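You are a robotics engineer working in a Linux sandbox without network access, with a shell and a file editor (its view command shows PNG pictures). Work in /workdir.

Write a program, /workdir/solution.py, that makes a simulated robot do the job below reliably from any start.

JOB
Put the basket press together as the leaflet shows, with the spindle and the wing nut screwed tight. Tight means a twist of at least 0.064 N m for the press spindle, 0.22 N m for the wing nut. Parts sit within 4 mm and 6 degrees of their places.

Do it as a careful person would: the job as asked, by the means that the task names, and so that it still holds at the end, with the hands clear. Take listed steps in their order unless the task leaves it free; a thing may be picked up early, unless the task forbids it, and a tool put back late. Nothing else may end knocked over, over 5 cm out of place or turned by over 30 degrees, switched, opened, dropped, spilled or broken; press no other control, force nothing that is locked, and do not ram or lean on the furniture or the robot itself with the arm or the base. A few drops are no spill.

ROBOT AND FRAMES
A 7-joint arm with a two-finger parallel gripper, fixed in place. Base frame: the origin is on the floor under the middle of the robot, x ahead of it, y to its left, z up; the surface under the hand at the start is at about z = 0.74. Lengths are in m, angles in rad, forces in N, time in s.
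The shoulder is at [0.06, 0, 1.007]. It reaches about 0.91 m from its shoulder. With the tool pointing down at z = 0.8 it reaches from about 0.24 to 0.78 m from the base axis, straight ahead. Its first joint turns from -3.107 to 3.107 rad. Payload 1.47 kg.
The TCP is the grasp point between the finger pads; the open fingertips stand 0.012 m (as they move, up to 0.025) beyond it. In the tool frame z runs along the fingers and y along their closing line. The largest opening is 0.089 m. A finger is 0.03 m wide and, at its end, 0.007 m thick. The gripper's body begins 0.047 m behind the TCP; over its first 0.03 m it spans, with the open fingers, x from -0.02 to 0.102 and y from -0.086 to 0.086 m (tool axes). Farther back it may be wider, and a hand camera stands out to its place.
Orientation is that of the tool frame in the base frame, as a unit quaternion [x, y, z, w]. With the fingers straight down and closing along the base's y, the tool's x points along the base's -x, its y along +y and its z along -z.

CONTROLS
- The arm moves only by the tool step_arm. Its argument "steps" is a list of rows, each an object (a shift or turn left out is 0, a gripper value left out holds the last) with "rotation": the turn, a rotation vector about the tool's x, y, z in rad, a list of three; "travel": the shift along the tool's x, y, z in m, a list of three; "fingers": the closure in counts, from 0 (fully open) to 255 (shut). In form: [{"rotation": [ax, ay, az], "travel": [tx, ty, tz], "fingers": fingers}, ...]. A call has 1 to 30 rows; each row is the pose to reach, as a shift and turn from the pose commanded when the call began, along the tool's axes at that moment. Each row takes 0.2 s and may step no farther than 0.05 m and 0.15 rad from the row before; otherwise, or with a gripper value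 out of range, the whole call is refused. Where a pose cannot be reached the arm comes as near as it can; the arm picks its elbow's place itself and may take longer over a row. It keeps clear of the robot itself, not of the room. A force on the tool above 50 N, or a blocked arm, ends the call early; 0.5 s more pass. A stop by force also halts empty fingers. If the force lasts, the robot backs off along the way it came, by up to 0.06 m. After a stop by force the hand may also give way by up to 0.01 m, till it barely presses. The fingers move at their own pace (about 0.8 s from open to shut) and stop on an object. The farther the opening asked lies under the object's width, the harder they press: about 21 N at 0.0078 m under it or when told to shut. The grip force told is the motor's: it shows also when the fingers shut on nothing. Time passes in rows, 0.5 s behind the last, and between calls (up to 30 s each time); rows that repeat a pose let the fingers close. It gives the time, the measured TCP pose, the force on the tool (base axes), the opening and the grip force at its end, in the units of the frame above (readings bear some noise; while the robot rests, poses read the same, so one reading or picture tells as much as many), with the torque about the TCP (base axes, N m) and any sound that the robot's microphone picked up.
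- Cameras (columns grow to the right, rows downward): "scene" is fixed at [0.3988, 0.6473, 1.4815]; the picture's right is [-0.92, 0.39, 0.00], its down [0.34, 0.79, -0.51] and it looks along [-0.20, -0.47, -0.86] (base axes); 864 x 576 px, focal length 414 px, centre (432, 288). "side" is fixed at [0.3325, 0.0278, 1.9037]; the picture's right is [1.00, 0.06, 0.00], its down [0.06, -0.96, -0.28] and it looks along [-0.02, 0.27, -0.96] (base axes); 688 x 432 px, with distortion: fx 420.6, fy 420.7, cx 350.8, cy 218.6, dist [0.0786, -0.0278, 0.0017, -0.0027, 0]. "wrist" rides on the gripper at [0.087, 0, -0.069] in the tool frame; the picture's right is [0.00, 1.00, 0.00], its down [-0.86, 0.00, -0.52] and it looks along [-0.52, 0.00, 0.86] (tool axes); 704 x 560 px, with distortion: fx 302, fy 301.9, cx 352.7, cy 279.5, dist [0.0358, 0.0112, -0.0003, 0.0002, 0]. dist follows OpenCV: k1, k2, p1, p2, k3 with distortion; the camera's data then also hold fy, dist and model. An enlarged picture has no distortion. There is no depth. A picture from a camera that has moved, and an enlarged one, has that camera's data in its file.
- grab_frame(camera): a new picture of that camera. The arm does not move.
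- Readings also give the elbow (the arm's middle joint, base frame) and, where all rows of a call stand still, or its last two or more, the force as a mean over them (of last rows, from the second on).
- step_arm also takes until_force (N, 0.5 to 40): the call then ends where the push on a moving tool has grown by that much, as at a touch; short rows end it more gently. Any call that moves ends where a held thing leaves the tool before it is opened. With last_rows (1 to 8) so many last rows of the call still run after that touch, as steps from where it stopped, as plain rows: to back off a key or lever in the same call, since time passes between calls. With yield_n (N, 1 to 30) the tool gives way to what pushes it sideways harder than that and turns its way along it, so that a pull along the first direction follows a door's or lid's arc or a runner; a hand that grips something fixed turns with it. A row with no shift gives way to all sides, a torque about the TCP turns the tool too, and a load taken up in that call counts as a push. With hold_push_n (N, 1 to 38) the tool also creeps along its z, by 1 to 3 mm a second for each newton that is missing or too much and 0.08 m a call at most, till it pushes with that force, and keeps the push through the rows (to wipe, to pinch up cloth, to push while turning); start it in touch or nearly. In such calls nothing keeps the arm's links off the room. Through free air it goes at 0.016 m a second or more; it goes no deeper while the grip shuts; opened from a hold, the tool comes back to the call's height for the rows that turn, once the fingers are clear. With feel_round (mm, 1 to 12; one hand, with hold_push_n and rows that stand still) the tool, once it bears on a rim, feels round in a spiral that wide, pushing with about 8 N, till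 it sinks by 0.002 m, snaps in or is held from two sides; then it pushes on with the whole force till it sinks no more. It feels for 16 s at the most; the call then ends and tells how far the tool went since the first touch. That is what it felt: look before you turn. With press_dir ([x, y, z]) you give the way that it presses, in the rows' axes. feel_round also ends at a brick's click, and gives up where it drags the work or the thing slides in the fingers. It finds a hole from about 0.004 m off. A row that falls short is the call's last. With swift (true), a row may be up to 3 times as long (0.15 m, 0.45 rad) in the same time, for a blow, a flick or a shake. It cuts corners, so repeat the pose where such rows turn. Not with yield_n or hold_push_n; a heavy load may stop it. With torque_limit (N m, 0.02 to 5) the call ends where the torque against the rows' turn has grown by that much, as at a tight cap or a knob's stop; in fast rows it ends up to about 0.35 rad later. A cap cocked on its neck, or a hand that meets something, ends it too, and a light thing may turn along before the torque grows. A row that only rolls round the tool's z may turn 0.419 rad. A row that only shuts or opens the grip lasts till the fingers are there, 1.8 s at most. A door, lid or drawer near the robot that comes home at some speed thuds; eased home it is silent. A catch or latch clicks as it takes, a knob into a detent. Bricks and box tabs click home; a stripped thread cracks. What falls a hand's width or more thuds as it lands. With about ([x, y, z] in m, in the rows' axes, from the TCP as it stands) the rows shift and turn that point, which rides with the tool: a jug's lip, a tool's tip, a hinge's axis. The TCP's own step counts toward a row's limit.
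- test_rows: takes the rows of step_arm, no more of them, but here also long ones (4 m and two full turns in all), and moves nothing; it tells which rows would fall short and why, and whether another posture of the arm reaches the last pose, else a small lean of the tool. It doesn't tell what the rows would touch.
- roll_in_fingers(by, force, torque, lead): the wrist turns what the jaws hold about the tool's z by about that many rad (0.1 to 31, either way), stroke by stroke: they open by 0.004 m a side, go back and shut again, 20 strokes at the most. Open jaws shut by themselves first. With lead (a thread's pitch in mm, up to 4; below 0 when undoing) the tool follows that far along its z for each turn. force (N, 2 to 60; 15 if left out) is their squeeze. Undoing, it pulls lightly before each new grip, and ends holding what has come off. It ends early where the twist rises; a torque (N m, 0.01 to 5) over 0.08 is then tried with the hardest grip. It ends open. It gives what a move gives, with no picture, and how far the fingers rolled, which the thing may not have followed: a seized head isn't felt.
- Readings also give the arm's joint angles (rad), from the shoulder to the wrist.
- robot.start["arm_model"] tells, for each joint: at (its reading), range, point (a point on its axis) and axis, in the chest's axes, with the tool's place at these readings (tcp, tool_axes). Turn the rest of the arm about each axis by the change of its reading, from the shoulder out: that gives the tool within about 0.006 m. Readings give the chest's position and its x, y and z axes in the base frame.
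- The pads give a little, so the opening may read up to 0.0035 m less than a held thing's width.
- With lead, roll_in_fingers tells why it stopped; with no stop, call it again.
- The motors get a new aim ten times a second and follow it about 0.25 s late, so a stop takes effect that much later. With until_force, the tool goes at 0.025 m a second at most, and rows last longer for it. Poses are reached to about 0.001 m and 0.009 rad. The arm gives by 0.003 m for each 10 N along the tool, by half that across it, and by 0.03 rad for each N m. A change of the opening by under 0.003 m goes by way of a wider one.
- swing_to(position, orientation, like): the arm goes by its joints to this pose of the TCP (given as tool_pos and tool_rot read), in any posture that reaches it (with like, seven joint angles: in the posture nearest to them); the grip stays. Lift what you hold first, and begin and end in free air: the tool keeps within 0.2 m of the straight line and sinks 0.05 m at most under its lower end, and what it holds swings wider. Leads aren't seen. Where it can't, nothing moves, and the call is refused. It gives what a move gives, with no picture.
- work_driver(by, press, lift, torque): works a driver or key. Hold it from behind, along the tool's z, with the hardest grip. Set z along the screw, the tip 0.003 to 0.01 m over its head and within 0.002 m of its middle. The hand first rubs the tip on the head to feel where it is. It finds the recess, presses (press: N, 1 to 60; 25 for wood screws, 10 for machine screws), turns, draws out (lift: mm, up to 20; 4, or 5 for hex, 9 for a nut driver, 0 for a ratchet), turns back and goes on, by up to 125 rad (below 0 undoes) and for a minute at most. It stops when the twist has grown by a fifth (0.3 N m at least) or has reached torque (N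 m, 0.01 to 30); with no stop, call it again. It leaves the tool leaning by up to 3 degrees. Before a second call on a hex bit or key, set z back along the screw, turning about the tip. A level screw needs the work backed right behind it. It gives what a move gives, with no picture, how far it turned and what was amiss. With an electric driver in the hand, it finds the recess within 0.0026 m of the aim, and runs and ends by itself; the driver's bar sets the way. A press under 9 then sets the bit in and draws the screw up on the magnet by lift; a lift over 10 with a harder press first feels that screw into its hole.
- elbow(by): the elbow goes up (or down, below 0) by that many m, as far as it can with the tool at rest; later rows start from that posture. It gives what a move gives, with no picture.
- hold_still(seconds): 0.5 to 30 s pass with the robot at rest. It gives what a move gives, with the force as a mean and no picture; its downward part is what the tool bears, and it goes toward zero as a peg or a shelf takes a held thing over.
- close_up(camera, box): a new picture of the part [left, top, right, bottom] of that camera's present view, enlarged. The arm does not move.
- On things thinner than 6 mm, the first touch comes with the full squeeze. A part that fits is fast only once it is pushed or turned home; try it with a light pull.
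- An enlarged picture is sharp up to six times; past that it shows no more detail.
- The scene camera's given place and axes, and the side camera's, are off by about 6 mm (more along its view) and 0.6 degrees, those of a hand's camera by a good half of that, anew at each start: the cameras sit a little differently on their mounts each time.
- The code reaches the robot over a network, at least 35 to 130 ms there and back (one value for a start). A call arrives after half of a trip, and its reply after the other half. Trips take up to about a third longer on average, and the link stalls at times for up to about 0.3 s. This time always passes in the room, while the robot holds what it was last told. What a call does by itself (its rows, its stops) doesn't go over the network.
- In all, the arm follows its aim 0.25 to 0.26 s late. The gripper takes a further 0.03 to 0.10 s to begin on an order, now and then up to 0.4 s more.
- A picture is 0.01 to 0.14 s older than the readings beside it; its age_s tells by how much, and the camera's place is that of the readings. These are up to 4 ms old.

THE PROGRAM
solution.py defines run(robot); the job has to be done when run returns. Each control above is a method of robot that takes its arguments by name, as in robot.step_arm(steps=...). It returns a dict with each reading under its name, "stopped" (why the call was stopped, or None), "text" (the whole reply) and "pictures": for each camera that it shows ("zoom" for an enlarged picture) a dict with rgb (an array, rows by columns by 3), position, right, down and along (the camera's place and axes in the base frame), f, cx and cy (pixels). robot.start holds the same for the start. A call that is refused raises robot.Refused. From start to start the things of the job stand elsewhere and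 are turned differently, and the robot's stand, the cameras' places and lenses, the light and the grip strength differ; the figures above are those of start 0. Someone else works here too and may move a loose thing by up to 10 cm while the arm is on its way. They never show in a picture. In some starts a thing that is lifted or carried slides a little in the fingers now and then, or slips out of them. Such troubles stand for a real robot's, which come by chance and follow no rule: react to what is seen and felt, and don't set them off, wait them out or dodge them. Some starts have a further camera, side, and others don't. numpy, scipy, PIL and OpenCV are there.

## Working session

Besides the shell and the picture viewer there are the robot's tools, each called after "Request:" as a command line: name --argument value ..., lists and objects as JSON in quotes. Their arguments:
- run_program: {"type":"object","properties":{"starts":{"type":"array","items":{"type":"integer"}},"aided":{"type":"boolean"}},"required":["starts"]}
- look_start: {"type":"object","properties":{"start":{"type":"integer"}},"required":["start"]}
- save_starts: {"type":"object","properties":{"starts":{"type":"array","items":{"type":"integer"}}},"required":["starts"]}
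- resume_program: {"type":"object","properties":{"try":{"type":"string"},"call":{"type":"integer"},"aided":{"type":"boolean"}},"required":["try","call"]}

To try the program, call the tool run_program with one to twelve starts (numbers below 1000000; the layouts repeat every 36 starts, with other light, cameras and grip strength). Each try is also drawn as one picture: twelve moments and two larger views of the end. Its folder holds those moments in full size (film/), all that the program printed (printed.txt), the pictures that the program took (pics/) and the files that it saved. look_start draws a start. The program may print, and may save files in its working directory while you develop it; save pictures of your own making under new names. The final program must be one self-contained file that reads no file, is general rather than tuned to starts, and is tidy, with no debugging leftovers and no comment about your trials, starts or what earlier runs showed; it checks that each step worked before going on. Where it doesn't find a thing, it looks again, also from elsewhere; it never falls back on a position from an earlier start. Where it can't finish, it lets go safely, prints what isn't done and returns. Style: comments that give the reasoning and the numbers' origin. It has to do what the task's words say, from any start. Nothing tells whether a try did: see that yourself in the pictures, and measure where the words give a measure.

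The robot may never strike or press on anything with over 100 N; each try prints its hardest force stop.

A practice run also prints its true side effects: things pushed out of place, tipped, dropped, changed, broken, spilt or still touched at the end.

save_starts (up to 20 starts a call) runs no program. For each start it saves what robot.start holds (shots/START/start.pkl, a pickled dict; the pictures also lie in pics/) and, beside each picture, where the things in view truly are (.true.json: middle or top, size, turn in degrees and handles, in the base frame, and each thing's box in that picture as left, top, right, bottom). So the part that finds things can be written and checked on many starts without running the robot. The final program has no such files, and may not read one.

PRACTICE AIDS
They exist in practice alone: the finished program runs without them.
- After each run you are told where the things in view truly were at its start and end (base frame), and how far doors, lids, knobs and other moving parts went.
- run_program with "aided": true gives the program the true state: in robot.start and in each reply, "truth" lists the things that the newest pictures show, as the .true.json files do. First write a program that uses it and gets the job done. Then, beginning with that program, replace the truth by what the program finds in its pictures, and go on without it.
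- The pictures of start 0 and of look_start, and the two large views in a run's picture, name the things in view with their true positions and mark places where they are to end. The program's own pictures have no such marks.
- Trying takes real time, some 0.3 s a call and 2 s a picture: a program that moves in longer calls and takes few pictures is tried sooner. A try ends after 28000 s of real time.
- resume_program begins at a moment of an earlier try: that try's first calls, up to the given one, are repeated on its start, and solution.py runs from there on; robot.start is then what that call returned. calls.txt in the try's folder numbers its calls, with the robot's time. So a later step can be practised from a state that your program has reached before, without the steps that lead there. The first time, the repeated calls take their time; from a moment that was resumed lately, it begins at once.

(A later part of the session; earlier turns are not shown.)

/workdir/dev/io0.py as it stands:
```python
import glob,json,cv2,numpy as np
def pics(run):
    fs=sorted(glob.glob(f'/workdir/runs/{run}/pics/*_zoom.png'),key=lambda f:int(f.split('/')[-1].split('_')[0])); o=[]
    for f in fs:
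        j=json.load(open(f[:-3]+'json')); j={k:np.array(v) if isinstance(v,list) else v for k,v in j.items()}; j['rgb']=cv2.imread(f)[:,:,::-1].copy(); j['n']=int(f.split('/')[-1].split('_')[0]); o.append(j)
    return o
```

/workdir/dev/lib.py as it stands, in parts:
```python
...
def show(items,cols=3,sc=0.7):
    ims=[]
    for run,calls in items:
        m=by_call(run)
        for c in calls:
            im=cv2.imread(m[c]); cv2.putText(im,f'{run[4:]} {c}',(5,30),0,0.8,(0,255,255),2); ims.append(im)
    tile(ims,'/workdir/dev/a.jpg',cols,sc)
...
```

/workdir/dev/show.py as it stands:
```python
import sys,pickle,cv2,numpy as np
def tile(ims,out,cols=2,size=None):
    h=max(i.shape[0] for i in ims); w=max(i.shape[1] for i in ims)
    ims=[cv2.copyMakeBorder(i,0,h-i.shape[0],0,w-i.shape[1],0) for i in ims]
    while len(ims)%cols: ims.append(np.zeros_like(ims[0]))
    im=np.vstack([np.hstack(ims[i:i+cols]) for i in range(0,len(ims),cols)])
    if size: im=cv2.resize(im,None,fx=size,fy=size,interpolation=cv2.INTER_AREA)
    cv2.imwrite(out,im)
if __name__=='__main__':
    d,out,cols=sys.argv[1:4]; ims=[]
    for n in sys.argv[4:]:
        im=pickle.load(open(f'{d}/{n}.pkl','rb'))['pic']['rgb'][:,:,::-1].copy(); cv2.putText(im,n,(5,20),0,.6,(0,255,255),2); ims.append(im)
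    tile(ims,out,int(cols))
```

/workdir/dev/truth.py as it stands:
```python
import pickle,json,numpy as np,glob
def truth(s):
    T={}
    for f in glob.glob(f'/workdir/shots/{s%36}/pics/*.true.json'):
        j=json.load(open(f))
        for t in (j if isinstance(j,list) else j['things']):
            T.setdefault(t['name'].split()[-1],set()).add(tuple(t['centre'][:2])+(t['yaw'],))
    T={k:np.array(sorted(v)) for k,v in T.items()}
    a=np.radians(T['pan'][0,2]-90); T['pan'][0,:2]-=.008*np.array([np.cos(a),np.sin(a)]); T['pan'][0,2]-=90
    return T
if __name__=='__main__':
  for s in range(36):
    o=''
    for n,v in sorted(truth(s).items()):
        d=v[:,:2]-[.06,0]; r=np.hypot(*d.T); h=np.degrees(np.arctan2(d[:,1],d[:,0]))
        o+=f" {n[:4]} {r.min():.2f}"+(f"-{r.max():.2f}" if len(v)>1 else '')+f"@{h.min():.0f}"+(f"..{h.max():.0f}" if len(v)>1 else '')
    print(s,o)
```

Request:
run_program --starts '[141,146,152,157,163,170]'

```text
start 141: the program ran to its end; ended at 822 s after 427 calls; force stops 0; side effects: none; picture: runs/035_start141/film.png
truly, at the start (base frame, m): press pan middle [0.501, 0.329, 0.773], turned -47.0 degrees; oak stave middle [0.165, 0.541, 0.801], turned -45.0 degrees; oak stave middle [0.198, 0.508, 0.801], turned -45.0 degrees; oak stave middle [0.231, 0.476, 0.801], turned -45.0 degrees; oak stave middle [0.264, 0.444, 0.801], turned -45.0 degrees; oak stave middle [0.296, 0.411, 0.801], turned -45.0 degrees; oak stave middle [0.329, 0.379, 0.801], turned -45.0 degrees; oak stave middle [0.21, 0.586, 0.801], turned -45.0 degrees; oak stave middle [0.243, 0.554, 0.801], turned -45.0 degrees; oak stave middle [0.276, 0.522, 0.801], turned -45.0 degrees; oak stave middle [0.309, 0.489, 0.801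], turned -45.0 degrees; oak stave middle [0.341, 0.457, 0.801], turned -45.0 degrees; oak stave middle [0.374, 0.425, 0.801], turned -45.0 degrees; press hoop middle [0.444, 0.616, 0.747], turned -92.0 degrees; drain disc middle [0.864, 0.036, 0.752], turned -111.0 degrees; press follower middle [0.76, 0.251, 0.777], turned 76.0 degrees
truly, at the end (base frame, m): press pan middle [0.501, 0.329, 0.773], turned -47.0 degrees; oak stave middle [0.52, 0.274, 0.84], turned -167.0 degrees; oak stave middle [0.461, 0.291, 0.84], turned -47.0 degrees; oak stave middle [0.565, 0.316, 0.84], turned -107.0 degrees; oak stave middle [0.525, 0.394, 0.84], turned 163.0 degrees; oak stave middle [0.567, 0.348, 0.84], turned -77.0 degrees; oak stave middle [0.552, 0.377, 0.84], turned 133.0 degrees; oak stave middle [0.446, 0.32, 0.84], turned -77.0 degrees; oak stave middle [0.489, 0.275, 0.84], turned 163.0 degrees; oak stave middle [0.447, 0.352, 0.84], turned -106.0 degrees; oak stave middle [0.464, 0.379, 0.84], turned -137.0 degrees; oak stave middle [0.549, 0.29, 0.84], turned -137.0 degrees; oak stave middle [0.492, 0.394, 0.84], turned -167.0 degrees; press hoop middle [0.505, 0.335, 0.887], turned 134.0 degrees; drain disc middle [0.507, 0.335, 0.797], turned -53.0 degrees; press follower middle [0.505, 0.335, 0.846], turned 110.0 degrees
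stave 5: dropped on purpose
the spindle: dropped on purpose
the spindle: the arm fell short
the spindle: the arm fell short
the spindle: the spindle has moved
Stopped: the spindle is nowhere to be seen. Not done: the spindle, tightening the spindle, the lower block, the upper block, the washer, the wing nut, tightening the wing nut, the last look.

start 146: the program ran to its end; ended at 651 s after 378 calls; force stops 0; side effects: none; picture: runs/035_start146/film.png
truly, at the start (base frame, m): press pan middle [0.61, 0.283, 0.773], turned 138.0 degrees; oak stave middle [0.184, 0.384, 0.801], turned -53.0 degrees; oak stave middle [0.211, 0.347, 0.801], turned -53.0 degrees; oak stave middle [0.239, 0.31, 0.801], turned -53.0 degrees; oak stave middle [0.266, 0.273, 0.801], turned -53.0 degrees; oak stave middle [0.293, 0.236, 0.801], turned -53.0 degrees; oak stave middle [0.321, 0.2, 0.801], turned -53.0 degrees; oak stave middle [0.235, 0.422, 0.801], turned -53.0 degrees; oak stave middle [0.262, 0.385, 0.801], turned -53.0 degrees; oak stave middle [0.29, 0.348, 0.801], turned -53.0 degrees; oak stave middle [0.317, 0.312, 0.801], turned -53.0 degrees; oak stave middle [0.345, 0.275, 0.801], turned -53.0 degrees; oak stave middle [0.372, 0.238, 0.801], turned -53.0 degrees; press hoop middle [0.436, 0.538, 0.747], turned 150.0 degrees; drain disc middle [0.71, -0.086, 0.752], turned -137.0 degrees; press follower middle [0.779, 0.094, 0.777], turned -26.0 degrees
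truly, at the end (base frame, m): press pan middle [0.61, 0.283, 0.773], turned 138.0 degrees; oak stave middle [0.624, 0.218, 0.84], turned -162.0 degrees; oak stave middle [0.651, 0.235, 0.84], turned -133.0 degrees; oak stave middle [0.618, 0.338, 0.84], turned 167.0 degrees; oak stave middle [0.666, 0.264, 0.84], turned -102.0 degrees; oak stave middle [0.647, 0.323, 0.84], turned 138.0 degrees; oak stave middle [0.664, 0.295, 0.84], turned -72.0 degrees; oak stave middle [0.564, 0.231, 0.84], turned 138.0 degrees; oak stave middle [0.544, 0.29, 0.84], turned -102.0 degrees; oak stave middle [0.592, 0.217, 0.84], turned 168.0 degrees; oak stave middle [0.56, 0.319, 0.84], turned -132.0 degrees; oak stave middle [0.586, 0.336, 0.84], turned -163.0 degrees; oak stave middle [0.546, 0.258, 0.84], turned -72.0 degrees; press hoop middle [0.605, 0.278, 0.887], turned 137.0 degrees; drain disc middle [0.605, 0.277, 0.797], turned -89.0 degrees; press follower middle [0.606, 0.277, 0.846], turned 6.0 degrees
stave 6: dropped on purpose
the spindle: dropped on purpose
Stopped: the spindle stands where the hand can't take it. Not done: the spindle, tightening the spindle, the lower block, the upper block, the washer, the wing nut, tightening the wing nut, the last look.

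start 152: the program ran to its end; ended at 1143 s after 665 calls; force stops 0; side effects: none; picture: runs/035_start152/film.png
truly, at the start (base frame, m): press pan middle [0.555, 0.014, 0.773], turned -94.0 degrees; oak stave middle [0.436, 0.411, 0.801], turned -102.0 degrees; oak stave middle [0.426, 0.366, 0.801], turned -102.0 degrees; oak stave middle [0.416, 0.321, 0.801], turned -102.0 degrees; oak stave middle [0.406, 0.276, 0.801], turned -102.0 degrees; oak stave middle [0.397, 0.231, 0.801], turned -102.0 degrees; oak stave middle [0.387, 0.186, 0.801], turned -102.0 degrees; oak stave middle [0.498, 0.397, 0.801], turned -102.0 degrees; oak stave middle [0.489, 0.353, 0.801], turned -102.0 degrees; oak stave middle [0.479, 0.308, 0.801], turned -102.0 degrees; oak stave middle [0.469, 0.263, 0.801], turned -102.0 degrees; oak stave middle [0.459, 0.218, 0.801], turned -102.0 degrees; oak stave middle [0.449, 0.173, 0.801], turned -102.0 degrees; press hoop middle [0.658, 0.3, 0.747], turned 67.0 degrees; drain disc middle [0.663, -0.426, 0.752], turned 168.0 degrees; press follower middle [0.6, -0.178, 0.777], turned -110.0 degrees
truly, at the end (base frame, m): press pan middle [0.555, 0.014, 0.773], turned -94.0 degrees; oak stave middle [0.512, 0.047, 0.84], turned -124.0 degrees; oak stave middle [0.502, 0.017, 0.84], turned -94.0 degrees; oak stave middle [0.567, 0.075, 0.84], turned 176.0 degrees; oak stave middle [0.598, 0.065, 0.84], turned 147.0 degrees; oak stave middle [0.619, 0.041, 0.84], turned 116.0 degrees; oak stave middle [0.625, 0.009, 0.84], turned -93.0 degrees; oak stave middle [0.508, -0.015, 0.84], turned 117.0 degrees; oak stave middle [0.529, -0.039, 0.84], turned 146.0 degrees; oak stave middle [0.536,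 0.069, 0.84], turned -153.0 degrees; oak stave middle [0.559, -0.049, 0.84], turned 176.0 degrees; oak stave middle [0.591, -0.043, 0.84], turned -154.0 degrees; oak stave middle [0.615, -0.021, 0.84], turned -124.0 degrees; press hoop middle [0.563, 0.013, 0.886], turned 86.0 degrees; drain disc middle [0.564, 0.013, 0.797], turned -121.0 degrees; press follower middle [0.563, 0.013, 0.846], turned -99.0 degrees
stave 8: dropped on purpose
the spindle: dropped on purpose
The press is put together.

start 157: the program ran to its end; ended at 1223 s after 679 calls; force stops 0; side effects: none; picture: runs/035_start157/film.png
truly, at the start (base frame, m): press pan middle [0.477, -0.23, 0.773], turned -92.0 degrees; oak stave middle [0.333, 0.2, 0.801], turned -89.0 degrees; oak stave middle [0.334, 0.154, 0.801], turned -89.0 degrees; oak stave middle [0.334, 0.108, 0.801], turned -89.0 degrees; oak stave middle [0.335, 0.062, 0.801], turned -89.0 degrees; oak stave middle [0.336, 0.016, 0.801], turned -89.0 degrees; oak stave middle [0.336, -0.03, 0.801], turned -89.0 degrees; oak stave middle [0.397, 0.201, 0.801], turned -89.0 degrees; oak stave middle [0.397, 0.155, 0.801], turned -89.0 degrees; oak stave middle [0.398, 0.109, 0.801], turned -89.0 degrees; oak stave middle [0.399, 0.063, 0.801], turned -89.0 degrees; oak stave middle [0.4, 0.017, 0.801], turned -89.0 degrees; oak stave middle [0.4, -0.029, 0.801], turned -89.0 degrees; press hoop middle [0.574, 0.04, 0.747], turned 134.0 degrees; drain disc middle [0.554, -0.63, 0.752], turned 7.0 degrees; press follower middle [0.581, -0.472, 0.777], turned -172.0 degrees
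truly, at the end (base frame, m): press pan middle [0.477, -0.23, 0.773], turned -92.0 degrees; oak stave middle [0.518, -0.178, 0.84], turned 148.0 degrees; oak stave middle [0.482, -0.292, 0.84], turned 178.0 degrees; oak stave middle [0.54, -0.201, 0.84], turned 118.0 degrees; oak stave middle [0.514, -0.285, 0.84], turned -152.0 degrees; oak stave middle [0.537, -0.264, 0.84], turned -122.0 degrees; oak stave middle [0.547, -0.233, 0.84], turned -92.0 degrees; oak stave middle [0.432, -0.197, 0.84], turned -122.0 degrees; oak stave middle [0.423, -0.228, 0.84], turned 88.0 degrees; oak stave middle [0.456, -0.176, 0.84], turned -152.0 degrees; oak stave middle [0.43, -0.259, 0.84], turned 118.0 degrees; oak stave middle [0.452, -0.283, 0.84], turned 148.0 degrees; oak stave middle [0.487, -0.168, 0.84], turned -2.0 degrees; press hoop middle [0.485, -0.23, 0.886], turned 87.0 degrees; drain disc middle [0.485, -0.231, 0.797], turned 19.0 degrees; press follower middle [0.484, -0.231, 0.846], turned -129.0 degrees
stave 12: dropped on purpose
the spindle: dropped on purpose
the lower block: the fingers missed the block
the lower block: the block has moved
The press is put together.

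start 163: the program ran to its end; ended at 1592 s after 764 calls; force stops 0; side effects: none; picture: runs/035_start163/film.png
truly, at the start (base frame, m): press pan middle [0.592, 0.211, 0.773], turned -88.0 degrees; oak stave middle [0.342, 0.525, 0.801], turned -90.0 degrees; oak stave middle [0.342, 0.479, 0.801], turned -90.0 degrees; oak stave middle [0.342, 0.433, 0.801], turned -90.0 degrees; oak stave middle [0.342, 0.387, 0.801], turned -90.0 degrees; oak stave middle [0.342, 0.341, 0.801], turned -90.0 degrees; oak stave middle [0.342, 0.295, 0.801], turned -90.0 degrees; oak stave middle [0.406, 0.525, 0.801], turned -90.0 degrees; oak stave middle [0.406, 0.479, 0.801], turned -90.0 degrees; oak stave middle [0.406, 0.433, 0.801], turned -90.0 degrees; oak stave middle [0.406, 0.387, 0.801], turned -90.0 degrees; oak stave middle [0.406, 0.341, 0.801], turned -90.0 degrees; oak stave middle [0.406, 0.295, 0.801], turned -90.0 degrees; press hoop middle [0.733, 0.442, 0.747], turned -6.0 degrees; drain disc middle [0.611, -0.126, 0.752], turned 174.0 degrees; press follower middle [0.637, 0.021, 0.777], turned -101.0 degrees
truly, at the end (base frame, m): press pan middle [0.592, 0.211, 0.773], turned -88.0 degrees; oak stave middle [0.548, 0.178, 0.84], turned -58.0 degrees; oak stave middle [0.545, 0.24, 0.84], turned -118.0 degrees; oak stave middle [0.634, 0.158, 0.84], turned -147.0 degrees; oak stave middle [0.655, 0.182, 0.84], turned -118.0 degrees; oak stave middle [0.662, 0.214, 0.84], turned -88.0 degrees; oak stave middle [0.653, 0.245, 0.84], turned 122.0 degrees; oak stave middle [0.539, 0.209, 0.84], turned -88.0 degrees; oak stave middle [0.572, 0.156, 0.84], turned 152.0 degrees; oak stave middle [0.603, 0.149, 0.84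], turned -178.0 degrees; oak stave middle [0.567, 0.263, 0.84], turned -148.0 degrees; oak stave middle [0.598, 0.273, 0.84], turned -178.0 degrees; oak stave middle [0.629, 0.266, 0.84], turned 152.0 degrees; press hoop middle [0.601, 0.21, 0.886], turned 92.0 degrees; drain disc middle [0.6, 0.211, 0.797], turned -109.0 degrees; press follower middle [0.601, 0.212, 0.846], turned 6.0 degrees
stave 11: dropped on purpose
stave 12: the stave has moved
the spindle: dropped on purpose
the wing nut: stopped in row 9: the held thing left the tool
the wing nut: the arm fell short
the wing nut: the arm fell short
the wing nut: the arm fell short
the wing nut: the arm fell short
the wing nut: the arm fell short
the wing nut: the arm fell short
the wing nut: the arm fell short
the wing nut: the arm fell short
the wing nut: the arm fell short
the wing nut: the arm fell short
the wing nut: the arm fell short
the wing nut: the arm fell short
the wing nut: the arm fell short
Stopped: too many mishaps with the wing nut. Not done: the wing nut, tightening the wing nut, the last look.

start 170: the program ran to its end; ended at 1211 s after 671 calls; force stops 0; side effects: none; picture: runs/035_start170/film.png
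truly, at the start (base frame, m): press pan middle [0.511, 0.101, 0.773], turned -41.0 degrees; oak stave middle [0.172, 0.378, 0.801], turned -28.0 degrees; oak stave middle [0.212, 0.357, 0.801], turned -28.0 degrees; oak stave middle [0.253, 0.335, 0.801], turned -28.0 degrees; oak stave middle [0.293, 0.313, 0.801], turned -28.0 degrees; oak stave middle [0.334, 0.292, 0.801], turned -28.0 degrees; oak stave middle [0.374, 0.27, 0.801], turned -28.0 degrees; oak stave middle [0.202, 0.435, 0.801], turned -28.0 degrees; oak stave middle [0.242, 0.413, 0.801], turned -28.0 degrees; oak stave middle [0.283, 0.391, 0.801], turned -28.0 degrees; oak stave middle [0.323, 0.37, 0.801], turned -28.0 degrees; oak stave middle [0.364, 0.348, 0.801], turned -28.0 degrees; oak stave middle [0.405, 0.326, 0.801], turned -28.0 degrees; press hoop middle [0.549, 0.494, 0.747], turned -127.0 degrees; drain disc middle [0.821, -0.072, 0.752], turned 31.0 degrees; press follower middle [0.646, 0.297, 0.777], turned -131.0 degrees
truly, at the end (base frame, m): press pan middle [0.511, 0.101, 0.773], turned -41.0 degrees; oak stave middle [0.563, 0.066, 0.84], turned -132.0 degrees; oak stave middle [0.577, 0.095, 0.84], turned -101.0 degrees; oak stave middle [0.575, 0.127, 0.84], turned -71.0 degrees; oak stave middle [0.557, 0.154, 0.84], turned -41.0 degrees; oak stave middle [0.528, 0.168, 0.84], turned -11.0 degrees; oak stave middle [0.458, 0.087, 0.84], turned 109.0 degrees; oak stave middle [0.469, 0.147, 0.84], turned -131.0 degrees; oak stave middle [0.496, 0.165, 0.84], turned -161.0 degrees; oak stave middle [0.536, 0.049, 0.84], turned 19.0 degrees; oak stave middle [0.504, 0.047, 0.84], turned -11.0 degrees; oak stave middle [0.476, 0.06, 0.84], turned -41.0 degrees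; oak stave middle [0.455, 0.119, 0.84], turned 79.0 degrees; press hoop middle [0.516, 0.108, 0.886], turned 139.0 degrees; drain disc middle [0.516, 0.107, 0.797], turned 49.0 degrees; press follower middle [0.517, 0.107, 0.846], turned -173.0 degrees
stave 6: dropped on purpose
stave 12: stopped in row 4: the force on the tool changed by as much as was asked
the spindle: dropped on purpose
The press is put together.
```

```bash
cd /workdir; for s in 141 146; do echo "=== $s"; awk '/DROP spindle/{f=1} f' runs/035_start$s/log.txt | cut -c1-190 | head -60; done; echo; grep -h "taper" runs/035*/log.txt
```

```text
=== 141
[333 604] DROP spindle [0.72 0.26 0.74] -1.50
[336 608] MISHAP the spindle dropped on purpose 0.00 [0.73  0.132 0.956] [-0.1, -0.2, 0.4]
[336 608] == mishap q [-0.3  0.9  0.4  1.   0.6  1.4 -1. ]
[341 613] cand 0.02 0.53 0.62 [0.696 0.162] 1.56
[341 613] cand 0.02 0.35 0.33 [0.722 0.038] 2.22
[343 616] cand 0.02 0.43 0.58 [0.695 0.162] 1.57
[343 616] cand 0.02 0.42 0.32 [0.591 0.878] 1.70
[343 616] cand 0.02 0.33 0.36 [0.719 0.038] 2.20
[345 620] cand 0.02 0.44 0.35 [0.584 0.873] 1.58
[345 620] cand 0.02 0.38 0.54 [0.693 0.161] 1.60
[345 620] cand 0.02 0.36 0.32 [0.717 0.037] 2.18
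[349 630] cand 0.02 0.50 0.35 [0.867 0.479] 0.74
[353 642] aslant 0.02 0.85 0.65 -0.01 [0.7   0.158 0.746] [-28.8   3.5   0. ] 1.60
[353 642] aslant 0.02 0.85 0.65 -0.01 [0.7   0.158 0.746] [-28.8   3.5   0. ] 1.60
[353 642] aslant 0.02 0.80 0.67 -0.01 [0.7   0.161 0.759] [-19.8  14.9   0. ] 1.68
[354 658] MISHAP the spindle the arm fell short 0.00 [0.821 0.394 1.157] [-0.6, 0.0, 0.7]
[354 658] == mishap q [ 0.5  1.  -0.1  0.4  0.2  0.7 -0.4]
[358 660] == step the spindle q [ 0.5  0.9 -0.   0.7  0.2  0.4 -0.4]
[358 660] take spindle [0.72  0.262 0.74 ] pick [ 0.709  0.378  0.906 -0.041 -0.    -0.07  -0.   ] place [ 0.555  0.643  0.946  0.123  0.    -0.07   0.   ] pan
[361 664] track spindle 0.01 [ 2.204 -1.283] 0.00
[363 666] cand 0.02 0.53 0.56 [0.698 0.158] 1.58
[363 666] cand 0.02 0.38 0.35 [0.713 0.046] 2.20
[365 670] cand 0.02 0.44 0.59 [0.693 0.161] 1.60
[365 670] cand 0.02 0.38 0.33 [0.585 0.87 ] 1.61
[365 670] cand 0.02 0.36 0.33 [0.364 0.22 ] 2.36
[367 673] cand 0.02 0.42 0.37 [0.585 0.868] 1.61
[367 673] cand 0.02 0.36 0.32 [0.718 0.038] 2.21
[367 673] cand 0.02 0.35 0.56 [0.693 0.161] 1.60
[369 677] cand 0.02 0.38 0.32 [0.123 0.775] 0.79
[371 683] cand 0.02 0.45 0.31 [0.65  0.116] 2.31
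[371 683] cand 0.02 0.38 0.32 [0.123 0.775] 0.79
[375 695] aslant 0.02 0.81 0.62 -0.01 [0.688 0.159 0.741] [37.4  1.   0. ] 1.58
[375 695] aslant 0.02 0.78 0.65 -0.01 [0.689 0.162 0.744] [28.3  8.  -0. ] 1.56
[375 695] aslant 0.02 0.71 0.60 -0.01 [0.7   0.161 0.755] [-27.8  12.7  -0. ] 1.64
[376 713] MISHAP the spindle the arm fell short 34.00 [0.815 0.402 1.156] [-0.3, 0.2, 0.0]
[376 713] == mishap q [ 0.6  1.1 -0.5  0.4  0.7  0.8 -0.5]
[379 715] == step the spindle q [ 0.7  0.9 -0.5  0.6  0.7  0.6 -0.6]
[379 715] take spindle [0.72  0.262 0.74 ] pick [ 0.709  0.378  0.906 -0.041 -0.    -0.07  -0.   ] place [ 0.555  0.643  0.946  0.123  0.    -0.07   0.   ] pan
[382 719] track spindle 0.03 [-3.  -5.1] 0.00
[384 721] cand 0.02 0.49 0.63 [0.692 0.163] 1.60
[384 721] cand 0.02 0.39 0.35 [0.716 0.044] 2.19
[386 724] cand 0.02 0.45 0.34 [0.591 0.88 ] 1.69
[386 724] cand 0.02 0.40 0.59 [0.695 0.163] 1.57
[386 724] cand 0.02 0.36 0.32 [0.367 0.218] 2.35
[388 728] cand 0.02 0.47 0.42 [0.586 0.872] 1.58
[388 728] cand 0.02 0.37 0.34 [0.718 0.037] 2.17
[388 728] cand 0.02 0.36 0.54 [0.693 0.161] 1.60
[390 732] cand 0.02 0.37 0.49 [0.693 0.166] 1.59
[392 737] cand 0.02 0.53 0.35 [0.867 0.481] 0.72
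[392 737] cand 0.02 0.37 0.57 [0.086 0.765] 0.78
[397 749] taper 0.06 0.10
[397 749] found spindle [0.086 0.765 0.74 ] 0.78 0.02
[397 749] MISHAP the spindle the spindle has moved 34.00 [0.019 0.661 0.816] [0.5, -0.3, 0.1]
[397 749] == mishap q [ 1.9  0.6 -0.3  1.9  0.6  0.2 -0.4]
[400 751] == step the spindle q [ 2.   0.6 -0.3  1.9  0.5  0.3 -0.4]
[400 751] take spindle [0.086 0.765 0.74 ] pick [ 0.757  1.547  0.769 -0.766  0.    -0.9    0.   ] place [ 0.654 -0.071  0.853 -1.448  0.     0.671 -0.   ] stand
[403 755] track spindle 0.28 [-1.179  2.993] 0.01
[405 758] cand 0.02 0.36 0.32 [0.103 0.786] 0.79
[405 758] cand 0.02 0.31 0.33 [0.187 0.847] 0.78
[407 761] cand 0.02 0.23 0.34 [0.271 0.954] 0.78
=== 146
[364 630] DROP spindle [0.435 0.545 0.74 ] 2.95
[367 635] MISHAP the spindle dropped on purpose 0.10 [0.307 0.568 0.959] [-0.4, 0.8, 0.8]
[367 635] == mishap q [ 2.1  0.5 -0.9  1.8 -0.5  0.8 -0.3]
[372 640] cand 0.02 0.63 0.65 [0.357 0.733] 3.03
[372 640] cand 0.02 0.48 0.38 [0.436 0.725] -0.10
[376 647] taper 0.22 0.09
[376 647] found spindle [0.357 0.733 0.74 ] -0.11 0.02
[376 647] == step the spindle q [ 1.3  1.  -0.6  0.8  0.6  1.  -0.2]

[397 749] taper 0.06 0.10
[376 647] taper 0.22 0.09
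[368 608] taper 0.04 0.09
[363 645] taper 0.23 -0.08
[362 629] taper 0.02 0.01
[375 652] taper 0.08 -0.14
```

```bash
cd /workdir; awk '/step the wing nut/{f=1} f' runs/035_start163/log.txt | cut -c1-220 | head -50; echo ======; grep -n -B6 -A12 "MISHAP the lower" runs/035_start157/log.txt | cut -c1-200 | head -50;  echo ======; grep -n -B8 -A14 "MISHAP stave 12" runs/035_start170/log.txt | cut -c1-200 | head -50
```

```text
[480 902] == step the wing nut q [ 0.3  0.4  0.2  1.5 -0.1  1.3  0.1]
[480 902] take wing nut [ 0.666 -0.248  0.74 ] pick [ 0.65  -0.395  0.781  0.69   0.    -0.489  0.   ] place [ 0.574  0.372  0.991 -0.069 -0.    -0.489 -0.   ] pan
[483 908] track wing nut 0.78 [-0.558 -0.014] -0.00
[488 916] gripped 30.20 [ 0.217 -0.121 -0.452] [-0.3, 0.3, 0.8] 26.50
[489 918] way 0.79 0.84 0.84 0.84 0.89 0.96 0.99 1.04 1.04
[490 920] !! step_arm ['stopped in row 9: the held thing left the tool; the commanded pose is now the measured one']
[490 920] MISHAP the wing nut stopped in row 9: the held thing left the tool 18.10 [ 0.62  -0.098  0.842] [1.2, 1.5, 1.3]
[490 920] == mishap q [-0.2  0.3  0.1  2.2  0.8  0.3 -1.2]
[507 952] aslant 0.04 0.75 0.24 -0.00 [ 0.666 -0.249  0.745] [22.6 -7.8 -0. ] 0.16
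[507 952] aslant 0.04 0.73 0.26 0.02 [ 0.666 -0.256  0.765] [ 29.5 -21.6   0. ] 0.73
[507 952] aslant 0.04 0.70 0.27 0.02 [ 0.666 -0.255  0.766] [ 31.2 -21.4  -0. ] 0.71
[508 966] MISHAP the wing nut the arm fell short 18.10 [0.911 0.071 1.153] [-0.4, -0.3, 0.3]
[508 966] == mishap q [ 0.1  1.1 -0.2  0.4  0.4  0.8 -0.7]
[511 968] == step the wing nut q [ 0.1  0.9 -0.2  0.7  0.4  0.5 -0.8]
[511 968] take wing nut [ 0.624 -0.101  0.74 ] pick [ 0.57  -0.18   0.78   0.48  -0.    -0.244 -0.   ] place [ 0.577  0.372  0.99  -0.069 -0.    -0.244 -0.   ] pan
[514 974] track wing nut 0.03 [-1.8 -6.4] 1.23
[528 1004] aslant 0.04 0.72 0.29 -0.00 [ 0.667 -0.252  0.749] [ 38.2 -18.    0. ] 0.61
[528 1004] aslant 0.04 0.65 0.26 -0.00 [ 0.669 -0.249  0.749] [ 38.  -23.5  -0. ] 0.62
[528 1004] aslant 0.04 0.56 0.26 0.01 [ 0.665 -0.249  0.761] [ 31.1 -31.9   0. ] 0.81
[529 1018] MISHAP the wing nut the arm fell short 48.10 [0.912 0.063 1.154] [-0.1, 0.0, -0.3]
[529 1018] == mishap q [ 0.2  1.1 -0.7  0.4  0.9  0.8 -0.8]
[532 1020] == step the wing nut q [ 0.3  0.9 -0.6  0.6  0.9  0.6 -0.9]
[532 1020] take wing nut [ 0.624 -0.101  0.74 ] pick [ 0.57  -0.18   0.78   0.48  -0.    -0.244 -0.   ] place [ 0.577  0.372  0.99  -0.069 -0.    -0.244 -0.   ] pan
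[535 1026] track wing nut -0.03 [-5.4  3. ] -1.81
[549 1056] aslant 0.04 0.71 0.26 -0.01 [ 0.663 -0.254  0.731] [11.8  4.  -0. ] 0.37
[549 1056] aslant 0.04 0.64 0.27 -0.01 [ 0.662 -0.257  0.739] [17.9  8.5  0. ] 0.65
[549 1056] aslant 0.04 0.55 0.25 0.01 [ 0.658 -0.262  0.755] [18.8 29.3 -0. ] 0.70
[550 1071] MISHAP the wing nut the arm fell short 48.00 [0.91  0.07  1.155] [-0.1, 0.9, -0.6]
[550 1071] == mishap q [ 3.  -1.1 -2.1  0.4 -0.9  0.8 -0.5]
[554 1074] == step the wing nut q [ 3.  -0.9 -2.7  0.7 -0.3  0.5 -0.6]
[554 1074] take wing nut [ 0.624 -0.101  0.74 ] pick [ 0.57  -0.18   0.78   0.48  -0.    -0.244 -0.   ] place [ 0.577  0.372  0.99  -0.069 -0.    -0.244 -0.   ] pan
[557 1079] track wing nut 0.03 [ 0.  -6.4] 1.24
[571 1109] aslant 0.04 0.71 0.23 -0.00 [ 0.669 -0.247  0.743] [ 21.3 -10.9  -0. ] 0.10
[571 1109] aslant 0.04 0.63 0.22 -0.00 [ 0.664 -0.256  0.741] [ 3.2 10.2  0. ] 0.26
[571 1109] aslant 0.04 0.54 0.25 0.01 [ 0.658 -0.266  0.759] [ 4.8 35.  -0. ] 0.69
[572 1123] MISHAP the wing nut the arm fell short 48.30 [0.911 0.066 1.154] [0.1, 1.0, -0.2]
[572 1123] == mishap q [ 0.2  1.1 -1.   0.3  1.2  0.9 -0.8]
[575 1125] == step the wing nut q [ 0.3  1.  -1.   0.6  1.2  0.7 -1. ]
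[575 1125] take wing nut [ 0.624 -0.101  0.74 ] pick [ 0.57  -0.18   0.78   0.48  -0.    -0.244 -0.   ] place [ 0.577  0.372  0.99  -0.069 -0.    -0.244 -0.   ] pan
[578 1130] track wing nut 0.03 [-1.2 -4.5] 1.33
[592 1159] aslant 0.04 0.72 0.25 -0.01 [ 0.664 -0.254  0.735] [ 8.3  3.8 -0. ] 0.26
[592 1159] aslant 0.04 0.64 0.23 -0.00 [ 0.664 -0.255  0.738] [ 5.7  6.6 -0. ] 0.25
[592 1159] aslant 0.04 0.55 0.24 0.01 [ 0.657 -0.266  0.757] [10.4 36.2 -0. ] 0.62
[593 1174] MISHAP the wing nut the arm fell short 48.00 [0.912 0.053 1.153] [-0.2, -0.3, 0.0]
[593 1174] == mishap q [ 0.2  1.1 -1.   0.3  1.2  0.9 -0.8]
[596 1176] == step the wing nut q [ 0.4  1.  -1.   0.7  1.3  0.7 -1. ]
[596 1176] take wing nut [ 0.624 -0.101  0.74 ] pick [ 0.57  -0.18   0.78   0.48  -0.    -0.244 -0.   ] place [ 0.577  0.372  0.99  -0.069 -0.    -0.244 -0.   ] pan
[599 1181] track wing nut 0.03 [-5.   4.1] -1.29
[613 1209] aslant 0.04 0.72 0.25 -0.01 [ 0.664 -0.254  0.737] [8.2 3.9 0. ] 0.28
[613 1209] aslant 0.04 0.65 0.25 -0.00 [ 0.663 -0.257  0.74 ] [ 4.1  9.3 -0. ] 0.27
======
232-[425 834] track pan 0.69 [ 0.25  -0.104] -0.00
233-[425 834] measure spindle 0.82 [ 0.012  0.113 -0.282] [ 0.048  0.236 -0.001]
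234-[425 834] == step the lower block q [-0.2  0.  -0.3  1.9  0.   1.2 -0. ]
235-[425 834] take block [ 0.383 -0.508  0.74 ] pick [ 0.602 -1.004  0.765 -0.043  0.     0.     0.   ] place [ 0.483 -0.496  0.908 -0.068  0.     0.    -0.   ] pan
236-[428 839] track block 0.90 [0.22  0.203] 0.00
237-[432 846] gripped 39.70 [-0.228 -0.28  -0.174] [-0.5, 0.4, 0.4] 0.10
238:[433 847] MISHAP the lower block the fingers missed the block 69.30 [ 0.383 -0.508  0.765] [0.7, 0.3, 0.7]
239-[433 847] == mishap q [-0.7  0.7 -0.4  1.6  0.4  0.8 -0.2]
240-[436 849] == step the lower block q [-0.7  0.7 -0.4  1.6  0.4  0.9 -0.2]
241-[436 849] take block [ 0.383 -0.507  0.74 ] pick [ 0.601 -1.004  0.765 -0.044  0.     0.    -0.   ] place [ 0.483 -0.496  0.908 -0.068  0.     0.    -0.   ] pan
242-[439 851] track block 0.05 [3.2 4.1] 0.00
243-[441 854] found block [ 0.42  -0.551  0.74 ] 0.00 0.02
244:[441 854] MISHAP the lower block the block has moved 69.30 [ 0.384 -0.507  1.142] [0.2, 0.0, 0.3]
245-[441 854] == mishap q [-0.5  0.  -0.5  1.7  0.   0.9 -0. ]
246-[444 856] == step the lower block q [-0.5  0.1 -0.5  1.6  0.   1.  -0. ]
247-[444 856] take block [ 0.42  -0.551  0.74 ] pick [ 0.658 -0.992  0.765 -0.579  0.     0.     0.   ] place [ 0.483 -0.496  0.908 -0.068  0.     0.     0.   ] pan
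248-[447 861] track block 0.90 [-0.107 -0.284] 0.00
249-[452 868] gripped 51.20 [1.713 0.166 0.224] [0.4, 0.2, -0.3] 24.10
250-[453 869] way 0.78 0.83 0.87 0.95 0.98 1.03 1.03
251-[455 873] in hand block 0.68 [-0.024 -0.058  0.244] [-0.016 -0.285  0.001] 51.20
252-[455 873] track pan 0.64 [-0.063 -0.083] 0.00
253-[460 882] lowered False -1.73 [0.292 0.178] [0.5, 0.4, 0.3]
254-[463 884] track pan 0.68 [0.002 0.078] 0.00
255-[463 884] measure block 0.82 [ 0.221  1.079 -0.037] [-0.237  0.264  0.006]
256-[463 884] == step the upper block q [-0.2  0.1 -0.3  2.   0.   1.1  0.1]
======
141-[258 458] track pan 0.68 [ 0.354 -0.323] -0.00
142-[263 469] lowered True -0.52 [-0.132 -0.267] [0.2, -0.7, 0.7]
143-[266 472] track pan 0.75 [0.088 0.4  ] 0.00
144-[266 472] measure stave 0.74 [-0.318  0.054 -0.31 ] [ 0.166 -0.028 -0.397]
145-[267 474] == step stave 12 q [-2.1  0.2  2.5  2.3 -0.2  1.  -1. ]
146-[267 474] take stave [0.59  0.363 0.74 ] pick [ 0.62   0.59   0.771  0.288 -0.    -0.65  -0.   ] place [ 0.41   1.048  0.824  0.026 -0.     0.921 -0.   ] rack
147-[270 477] ends 7 1 5.46 0.90
148-[270 477] track stave 0.78 [-0.421 -0.689] -0.01
149:[271 481] MISHAP stave 12 stopped in row 4: the force on the tool changed by as much as was asked 36.20 [0.576 0.344 0.771] [0.3, 0.9, -0.1]
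150-[271 481] == mishap q [-2.  -0.7  2.6  1.9  1.8  0.4 -1.8]
151-[274 483] == step stave 12 q [-2.  -0.6  2.5  2.   1.7  0.4 -1.7]
152-[274 483] take stave [0.59  0.362 0.74 ] pick [ 0.619  0.59   0.771  0.28   0.    -0.65   0.   ] place [ 0.41   1.048  0.824  0.026 -0.     0.921 -0.   ] rack
153-[276 488] swing from [-1.977 -0.63   2.546  1.962  1.71   0.4   -1.677] [-1.525 -0.103  1.997  1.669  0.426  0.85  -0.56 ]
154-[277 492] swung to [ 0.557  0.218  0.042  1.084 -0.01   1.841  0.007] None
155-[279 495] ends 7 1 5.08 0.84
156-[279 495] track stave 0.77 [-0.11   0.356] -0.00
157-[284 502] gripped 22.00 [-0.364 -0.008 -1.383] [-0.7, 0.4, 0.6] 26.00
158-[285 504] way 0.78 0.85 0.86 0.87 0.88 0.88 0.88
159-[287 507] in hand stave 0.73 [0.212 0.598 0.169] [ 0.22   0.348 -0.308] 22.00
160-[287 507] track rack 0.91 [ 0.332 -0.079] -0.00
161-[292 514] lowered True 0.80 [-0.493 -0.336] [-0.5, 0.5, 1.2]
162-[295 518] track rack 0.87 [-0.579 -0.047] -0.00
163-[295 518] measure stave 0.77 [-0.042 -0.133  0.245] [ 0.39  -0.296 -0.07 ]
```

```bash
cd /workdir/dev; cat lib.py; ls ../runs/035_start163/pics | sed -n '/^4[89]\|^50/p' | head -40; sed -n '480,510p' ../runs/035_start163/calls.txt | cut -c1-160
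```

```text
import glob
for _f in sorted(glob.glob('/workdir/dev/src/*.py')): exec(compile(open(_f).read(),_f,'exec'))
from io0 import pics
from truth import truth
from show import tile
import pickle,time
np.set_printoptions(precision=4,suppress=True,linewidth=200)
def overlay(pic,view,items,scale=1.5,others=None,hand=False):
    im=cv2.resize(pic['rgb'][:,:,::-1],None,fx=scale,fy=scale,interpolation=cv2.INTER_CUBIC)
    if hand:
        c,_=cv2.findContours(cv2.resize(view.mask(view.hand,0).astype('u1'),im.shape[1::-1]),cv2.RETR_LIST,cv2.CHAIN_APPROX_NONE); cv2.drawContours(im,c,-1,(255,255,0),1)
    for sh,T in items:
        e=seen_edges(sh,T,view,Solids() if others is None else others)
        if len(e):
            for u in (view.pixels(apply(T,e[:,:3]))+.5)*scale-.5: cv2.circle(im,tuple((u*16).round().astype(int)),18,(0,255,0),-1,16,4)
    return im
def pk(d,n): return pickle.load(open(f'/workdir/runs/{d}/{n}.pkl','rb'))
RESUME='';RESUME_CALL=0
exec(open('/workdir/dev/devtail.py').read())
class Fake:
    def __init__(s,T=None):
        T=hand_pose((.4,0,1.15),0) if T is None else T
        s.start=dict(tool_pos=T[:3,3],tool_rot=Rotation.from_matrix(T[:3,:3]).as_quat(),gripper_width=.089,t=0)
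Counted.last={'t':0}
def state(run,call):
    job=Job(Fake()); goal=load(job,open(f'/workdir/runs/{run}/state_{call}.z','rb').read()); return job,goal
def by_call(run):
    calls=[int(l.split()[0]) for l in open(f'/workdir/runs/{run}/calls.txt') if 'close_up' in l]
    fs=sorted(glob.glob(f'/workdir/runs/{run}/pics/*_zoom.png'),key=lambda f:int(f.split('/')[-1].split('_')[0]))
    return dict(zip(calls,fs))
def pic(f):
    import json
    j=json.load(open(f[:-3]+'json')); j={k:np.array(v) if isinstance(v,list) else v for k,v in j.items()}; j['rgb']=cv2.imread(f)[:,:,::-1].copy(); return j
def show(items,cols=3,sc=0.7):
    ims=[]
    for run,calls in items:
        m=by_call(run)
        for c in calls:
            im=cv2.imread(m[c]); cv2.putText(im,f'{run[4:]} {c}',(5,30),0,0.8,(0,255,255),2); ims.append(im)
    tile(ims,'/workdir/dev/a.jpg',cols,sc)
def log(*a): pass
482_zoom.json
482_zoom.png
490_zoom.json
490_zoom.png
493_zoom.json
493_zoom.png
502_zoom.json
502_zoom.png
504_zoom.json
504_zoom.png
480 902.2 s close_up
481 904.0 s step_arm
482 908.5 s step_arm
483 908.6 s close_up
484 912.9 s step_arm
485 913.7 s step_arm
486 914.5 s step_arm
487 915.3 s step_arm
488 916.5 s step_arm
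489 917.5 s step_arm
490 920.0 s step_arm
491 920.1 s grab_frame
492 920.2 s close_up
493 921.6 s step_arm
494 924.3 s step_arm
495 924.4 s close_up
496 927.5 s step_arm
497 927.5 s close_up
498 931.2 s step_arm
499 931.3 s close_up
500 934.9 s step_arm
501 935.0 s close_up
502 938.9 s step_arm
503 939.0 s close_up
504 946.0 s step_arm
505 946.0 s close_up
506 952.5 s step_arm
507 952.6 s close_up
508 966.3 s step_arm
509 966.4 s grab_frame
510 966.5 s close_up
```

```bash
cd /workdir/dev; python3 -c "
from lib import *
show([('035_start163',[483,492,495,505,507]),('035_start141',[341,351,353]),('035_start146',[372])],3,0.62)"
```

```text
(no output)
```

View /workdir/dev/a.jpg

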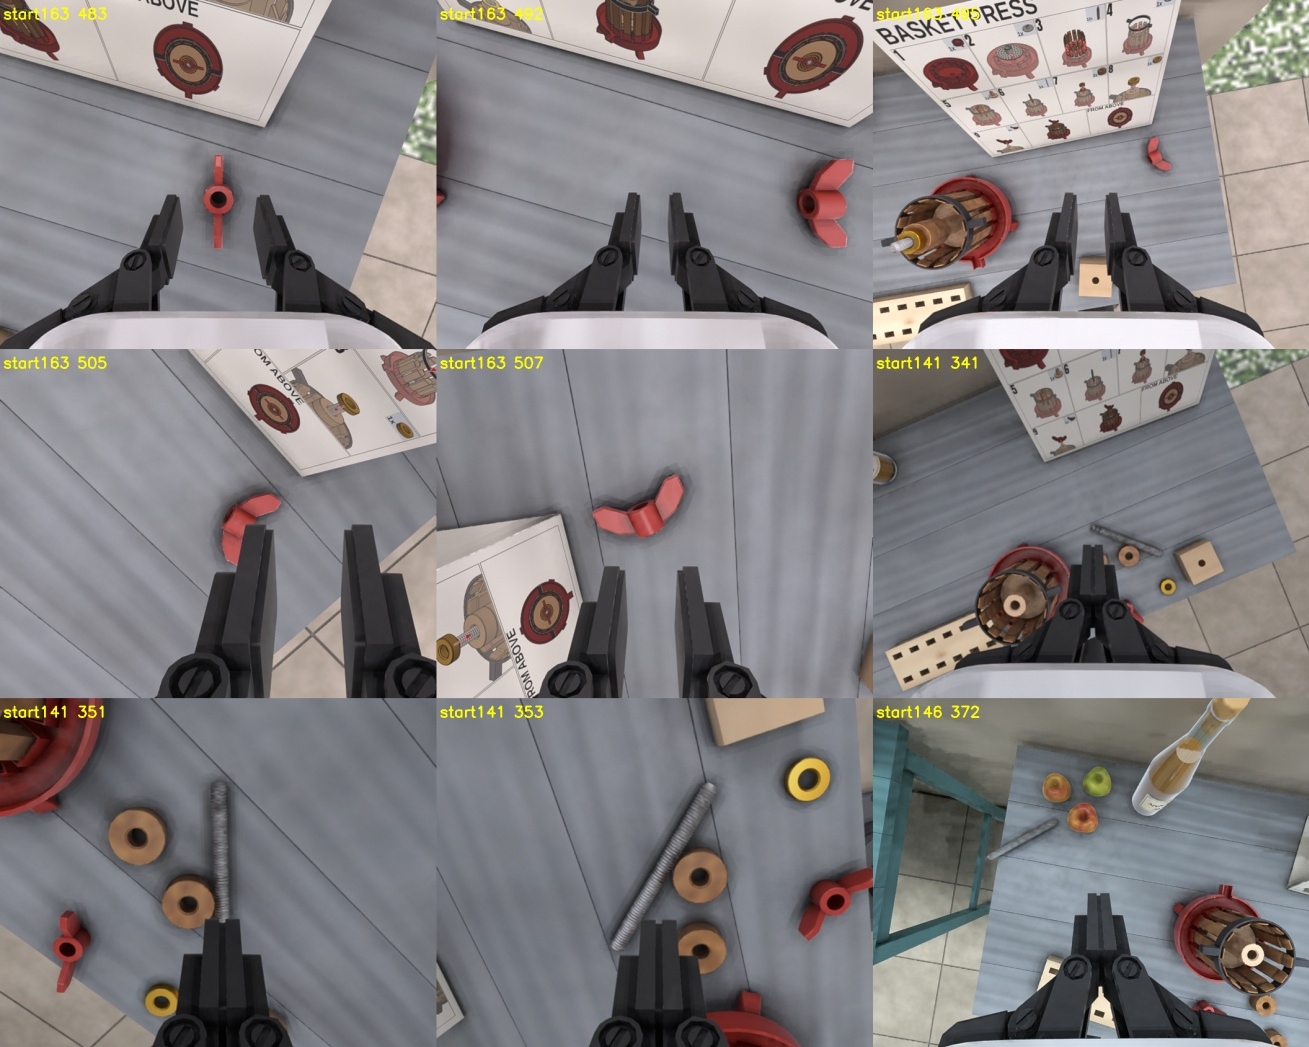

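```bash
cd /workdir; for d in runs/0{1[5-9],2[0-6],35}_start*; do [ -f $d/log.txt ] || continue; grep -H -E "MISHAP.*(left the tool|left the fingers|doesn't sit)" $d/log.txt | sed 's#runs/##; s#/log.txt##' | cut -c1-150 | head -3; done; for r in 015 016 017 018 019 020 021 022 023 024 025 026 035; do echo -n "$r:$(ls -d runs/${r}_* 2>/dev/null| wc -l) "; done
```

```text
017_start20:[27 53] MISHAP drain disc stopped in row 8: the held thing left the tool; the commanded pose is now the measured one 15.90 [0.685 0.105 0.
017_start20:[41 71] MISHAP drain disc stopped in row 7: the held thing left the tool; the commanded pose is now the measured one 16.10 [0.709 0.094 0.
017_start24:[296 508] MISHAP follower stopped in row 9: the held thing left the tool; the commanded pose is now the measured one 29.60 [0.586 0.358 1.
018_start28:[314 528] MISHAP the follower stopped in row 7: the held thing left the tool 29.30 [ 0.554 -0.481  1.015] [0.2, 2.0, 1.4]
018_start29:[368 699] MISHAP the lower block stopped in row 7: the held thing left the tool 39.40 [ 0.509 -0.039  1.013] [0.4, 4.3, 1.6]
018_start32:[442 816] MISHAP the wing nut the wing nut doesn't sit in the fingers as it was taken 29.40 [0.558 0.38  1.034] [-0.8, -0.4, -2.0]
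018_start32:[447 819] MISHAP the wing nut the wing nut doesn't sit in the fingers as it was taken 29.40 [0.561 0.376 1.036] [-0.1, -0.6, -1.1]
018_start32:[452 821] MISHAP the wing nut the wing nut doesn't sit in the fingers as it was taken 29.40 [0.56  0.377 1.035] [0.4, -0.2, -2.4]
018_start35:[66 111] MISHAP stave 2 stopped in row 21: the held thing left the tool 0.00 [ 0.522 -0.121  1.   ] [-0.5, -0.2, -1.3]
018_start35:[314 523] MISHAP the hoop stopped in row 4: the held thing left the tool 1.30 [ 0.523 -0.319  0.927] [-0.1, 0.0, -0.1]
018_start9:[28 51] MISHAP the drain disc stopped in row 8: the held thing left the tool 15.80 [0.775 0.136 0.878] [1.3, 1.7, 0.5]
020_start41:[296 515] MISHAP the follower stopped in row 8: the held thing left the tool 29.70 [0.731 0.134 1.012] [0.0, 2.6, 0.8]
020_start41:[408 780] MISHAP the washer stopped in row 7: the held thing left the tool 25.20 [0.555 0.043 1.012] [-0.5, 4.3, 1.3]
020_start44:[351 679] MISHAP the lower block stopped in row 13: the held thing left the tool 40.00 [ 0.597 -0.185  1.026] [1.8, 3.9, 1.2]
021_start39:[393 776] MISHAP the upper block stopped in row 12: the held thing left the tool 40.40 [0.683 0.192 0.908] [0.0, 1.6, 1.4]
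021_start61:[364 726] MISHAP the upper block stopped in row 19: the held thing left the tool 40.50 [0.483 0.357 0.974] [-0.4, 0.1, 2.0]
021_start62:[140 246] MISHAP stave 6 stopped in row 11: the held thing left the tool 0.20 [0.49  0.135 0.994] [1.0, -3.9, -0.4]
021_start62:[408 767] MISHAP the washer stopped in row 9: the held thing left the tool 25.30 [ 0.599 -0.004  0.956] [-0.3, 1.2, 1.7]
021_start71:[256 452] MISHAP stave 12 the stave doesn't sit in the fingers as it was taken 0.00 [ 0.476 -0.199  1.024] [0.0, 0.1, 0.6]
023_start26:[418 710] MISHAP the spindle the spindle doesn't sit in the fingers as it was taken 15.50 [ 0.722 -0.187  0.935] [0.6, 0.4, -3.0]
023_start26:[423 714] MISHAP the spindle the spindle doesn't sit in the fingers as it was taken 15.50 [ 0.722 -0.187  0.934] [-0.2, 0.8, -2.5]
023_start26:[428 716] MISHAP the spindle the spindle doesn't sit in the fingers as it was taken 15.50 [ 0.72  -0.187  0.934] [0.1, 0.5, -2.8]
024_start26:[388 668] MISHAP the spindle the spindle doesn't sit in the fingers as it was taken 15.30 [ 0.728 -0.213  0.92 ] [0.3, 0.5, -2.8]
024_start26:[393 671] MISHAP the spindle the spindle doesn't sit in the fingers as it was taken 15.30 [ 0.73  -0.214  0.921] [-0.1, -0.3, -2.2]
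024_start26:[398 675] MISHAP the spindle the spindle doesn't sit in the fingers as it was taken 15.30 [ 0.728 -0.213  0.921] [0.0, 0.7, -2.0]
024_start3:[625 1170] MISHAP the upper block stopped in row 19: the held thing left the tool 40.30 [ 0.439 -0.001  1.141] [0.3, -1.0, 0.5]
024_start31:[366 642] MISHAP the spindle stopped in row 15: the held thing left the tool 4.30 [0.692 0.206 0.998] [-1.4, 1.8, 1.4]
024_start31:[435 746] MISHAP the spindle the spindle doesn't sit in the fingers as it was taken 16.00 [ 0.725 -0.141  0.924] [0.4, -0.2, -2.7]
024_start31:[440 749] MISHAP the spindle the spindle doesn't sit in the fingers as it was taken 16.00 [ 0.725 -0.14   0.922] [-0.4, -0.6, -2.9]
025_start26:[359 605] MISHAP the spindle the spindle doesn't sit in the fingers as it was taken 15.60 [0.361 0.546 0.821] [0.3, 0.4, -2.3]
025_start26:[364 608] MISHAP the spindle the spindle doesn't sit in the fingers as it was taken 15.60 [0.361 0.545 0.82 ] [0.2, -0.4, -2.4]
025_start26:[369 611] MISHAP the spindle the spindle doesn't sit in the fingers as it was taken 15.60 [0.359 0.545 0.821] [-0.5, 0.0, -2.7]
025_start31:[385 672] MISHAP the spindle stopped in row 8: the held thing left the tool 4.00 [0.434 0.169 0.833] [0.1, -0.5, -0.2]
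025_start8:[413 683] MISHAP the spindle stopped in row 17: the held thing left the tool 4.80 [ 0.554 -0.094  1.095] [1.4, 1.8, -0.5]
025_start8:[447 734] MISHAP the spindle stopped in row 18: the held thing left the tool 5.00 [ 0.555 -0.08   1.096] [0.4, 2.7, 0.7]
026_start115:[138 246] MISHAP stave 6 stopped in row 13: the held thing left the tool 0.10 [0.54  0.259 0.99 ] [0.3, -0.9, 0.2]
026_start115:[265 460] MISHAP stave 12 stopped in row 8: the held thing left the tool 9.80 [0.442 0.297 0.871] [2.0, 1.2, 0.5]
026_start119:[243 456] MISHAP stave 12 stopped in row 13: the held thing left the tool 0.00 [0.348 0.403 0.926] [2.0, -2.0, 2.3]
026_start121:[371 718] MISHAP the upper block stopped in row 8: the held thing left the tool 39.80 [ 0.465 -0.616  0.833] [1.0, 0.2, -0.8]
026_start122:[400 766] MISHAP the wing nut stopped in row 7: the held thing left the tool 18.00 [0.41  0.149 0.913] [0.6, -0.2, -0.3]
035_start163:[490 920] MISHAP the wing nut stopped in row 9: the held thing left the tool 18.10 [ 0.62  -0.098  0.842] [1.2, 1.5, 1.3]
015:1 016:4 017:10 018:12 019:1 020:12 021:12 022:4 023:4 024:6 025:6 026:12 035:6 
```

```bash
cd /workdir/dev; python3 -c "
from lib import *
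show([('035_start152',[366,368]),('035_start157',[361,363]),('035_start163',[360,362]),('035_start170',[373,375]),('035_start146',[374,376])],4,0.5)"
```

```text
Traceback (most recent call last):
  File "<string>", line 3, in <module>
    show([('035_start152',[366,368]),('035_start157',[361,363]),('035_start163',[360,362]),('035_start170',[373,375]),('035_start146',[374,376])],4,0.5)
    ~~~~^^^^^^^^^^^^^^^^^^^^^^^^^^^^^^^^^^^^^^^^^^^^^^^^^^^^^^^^^^^^^^^^^^^^^^^^^^^^^^^^^^^^^^^^^^^^^^^^^^^^^^^^^^^^^^^^^^^^^^^^^^^^^^^^^^^^^^^^^^^^^^^^
  File "/workdir/dev/lib.py", line 39, in show
    im=cv2.imread(m[c]); cv2.putText(im,f'{run[4:]} {c}',(5,30),0,0.8,(0,255,255),2); ims.append(im)
                  ~^^^
KeyError: 366
```

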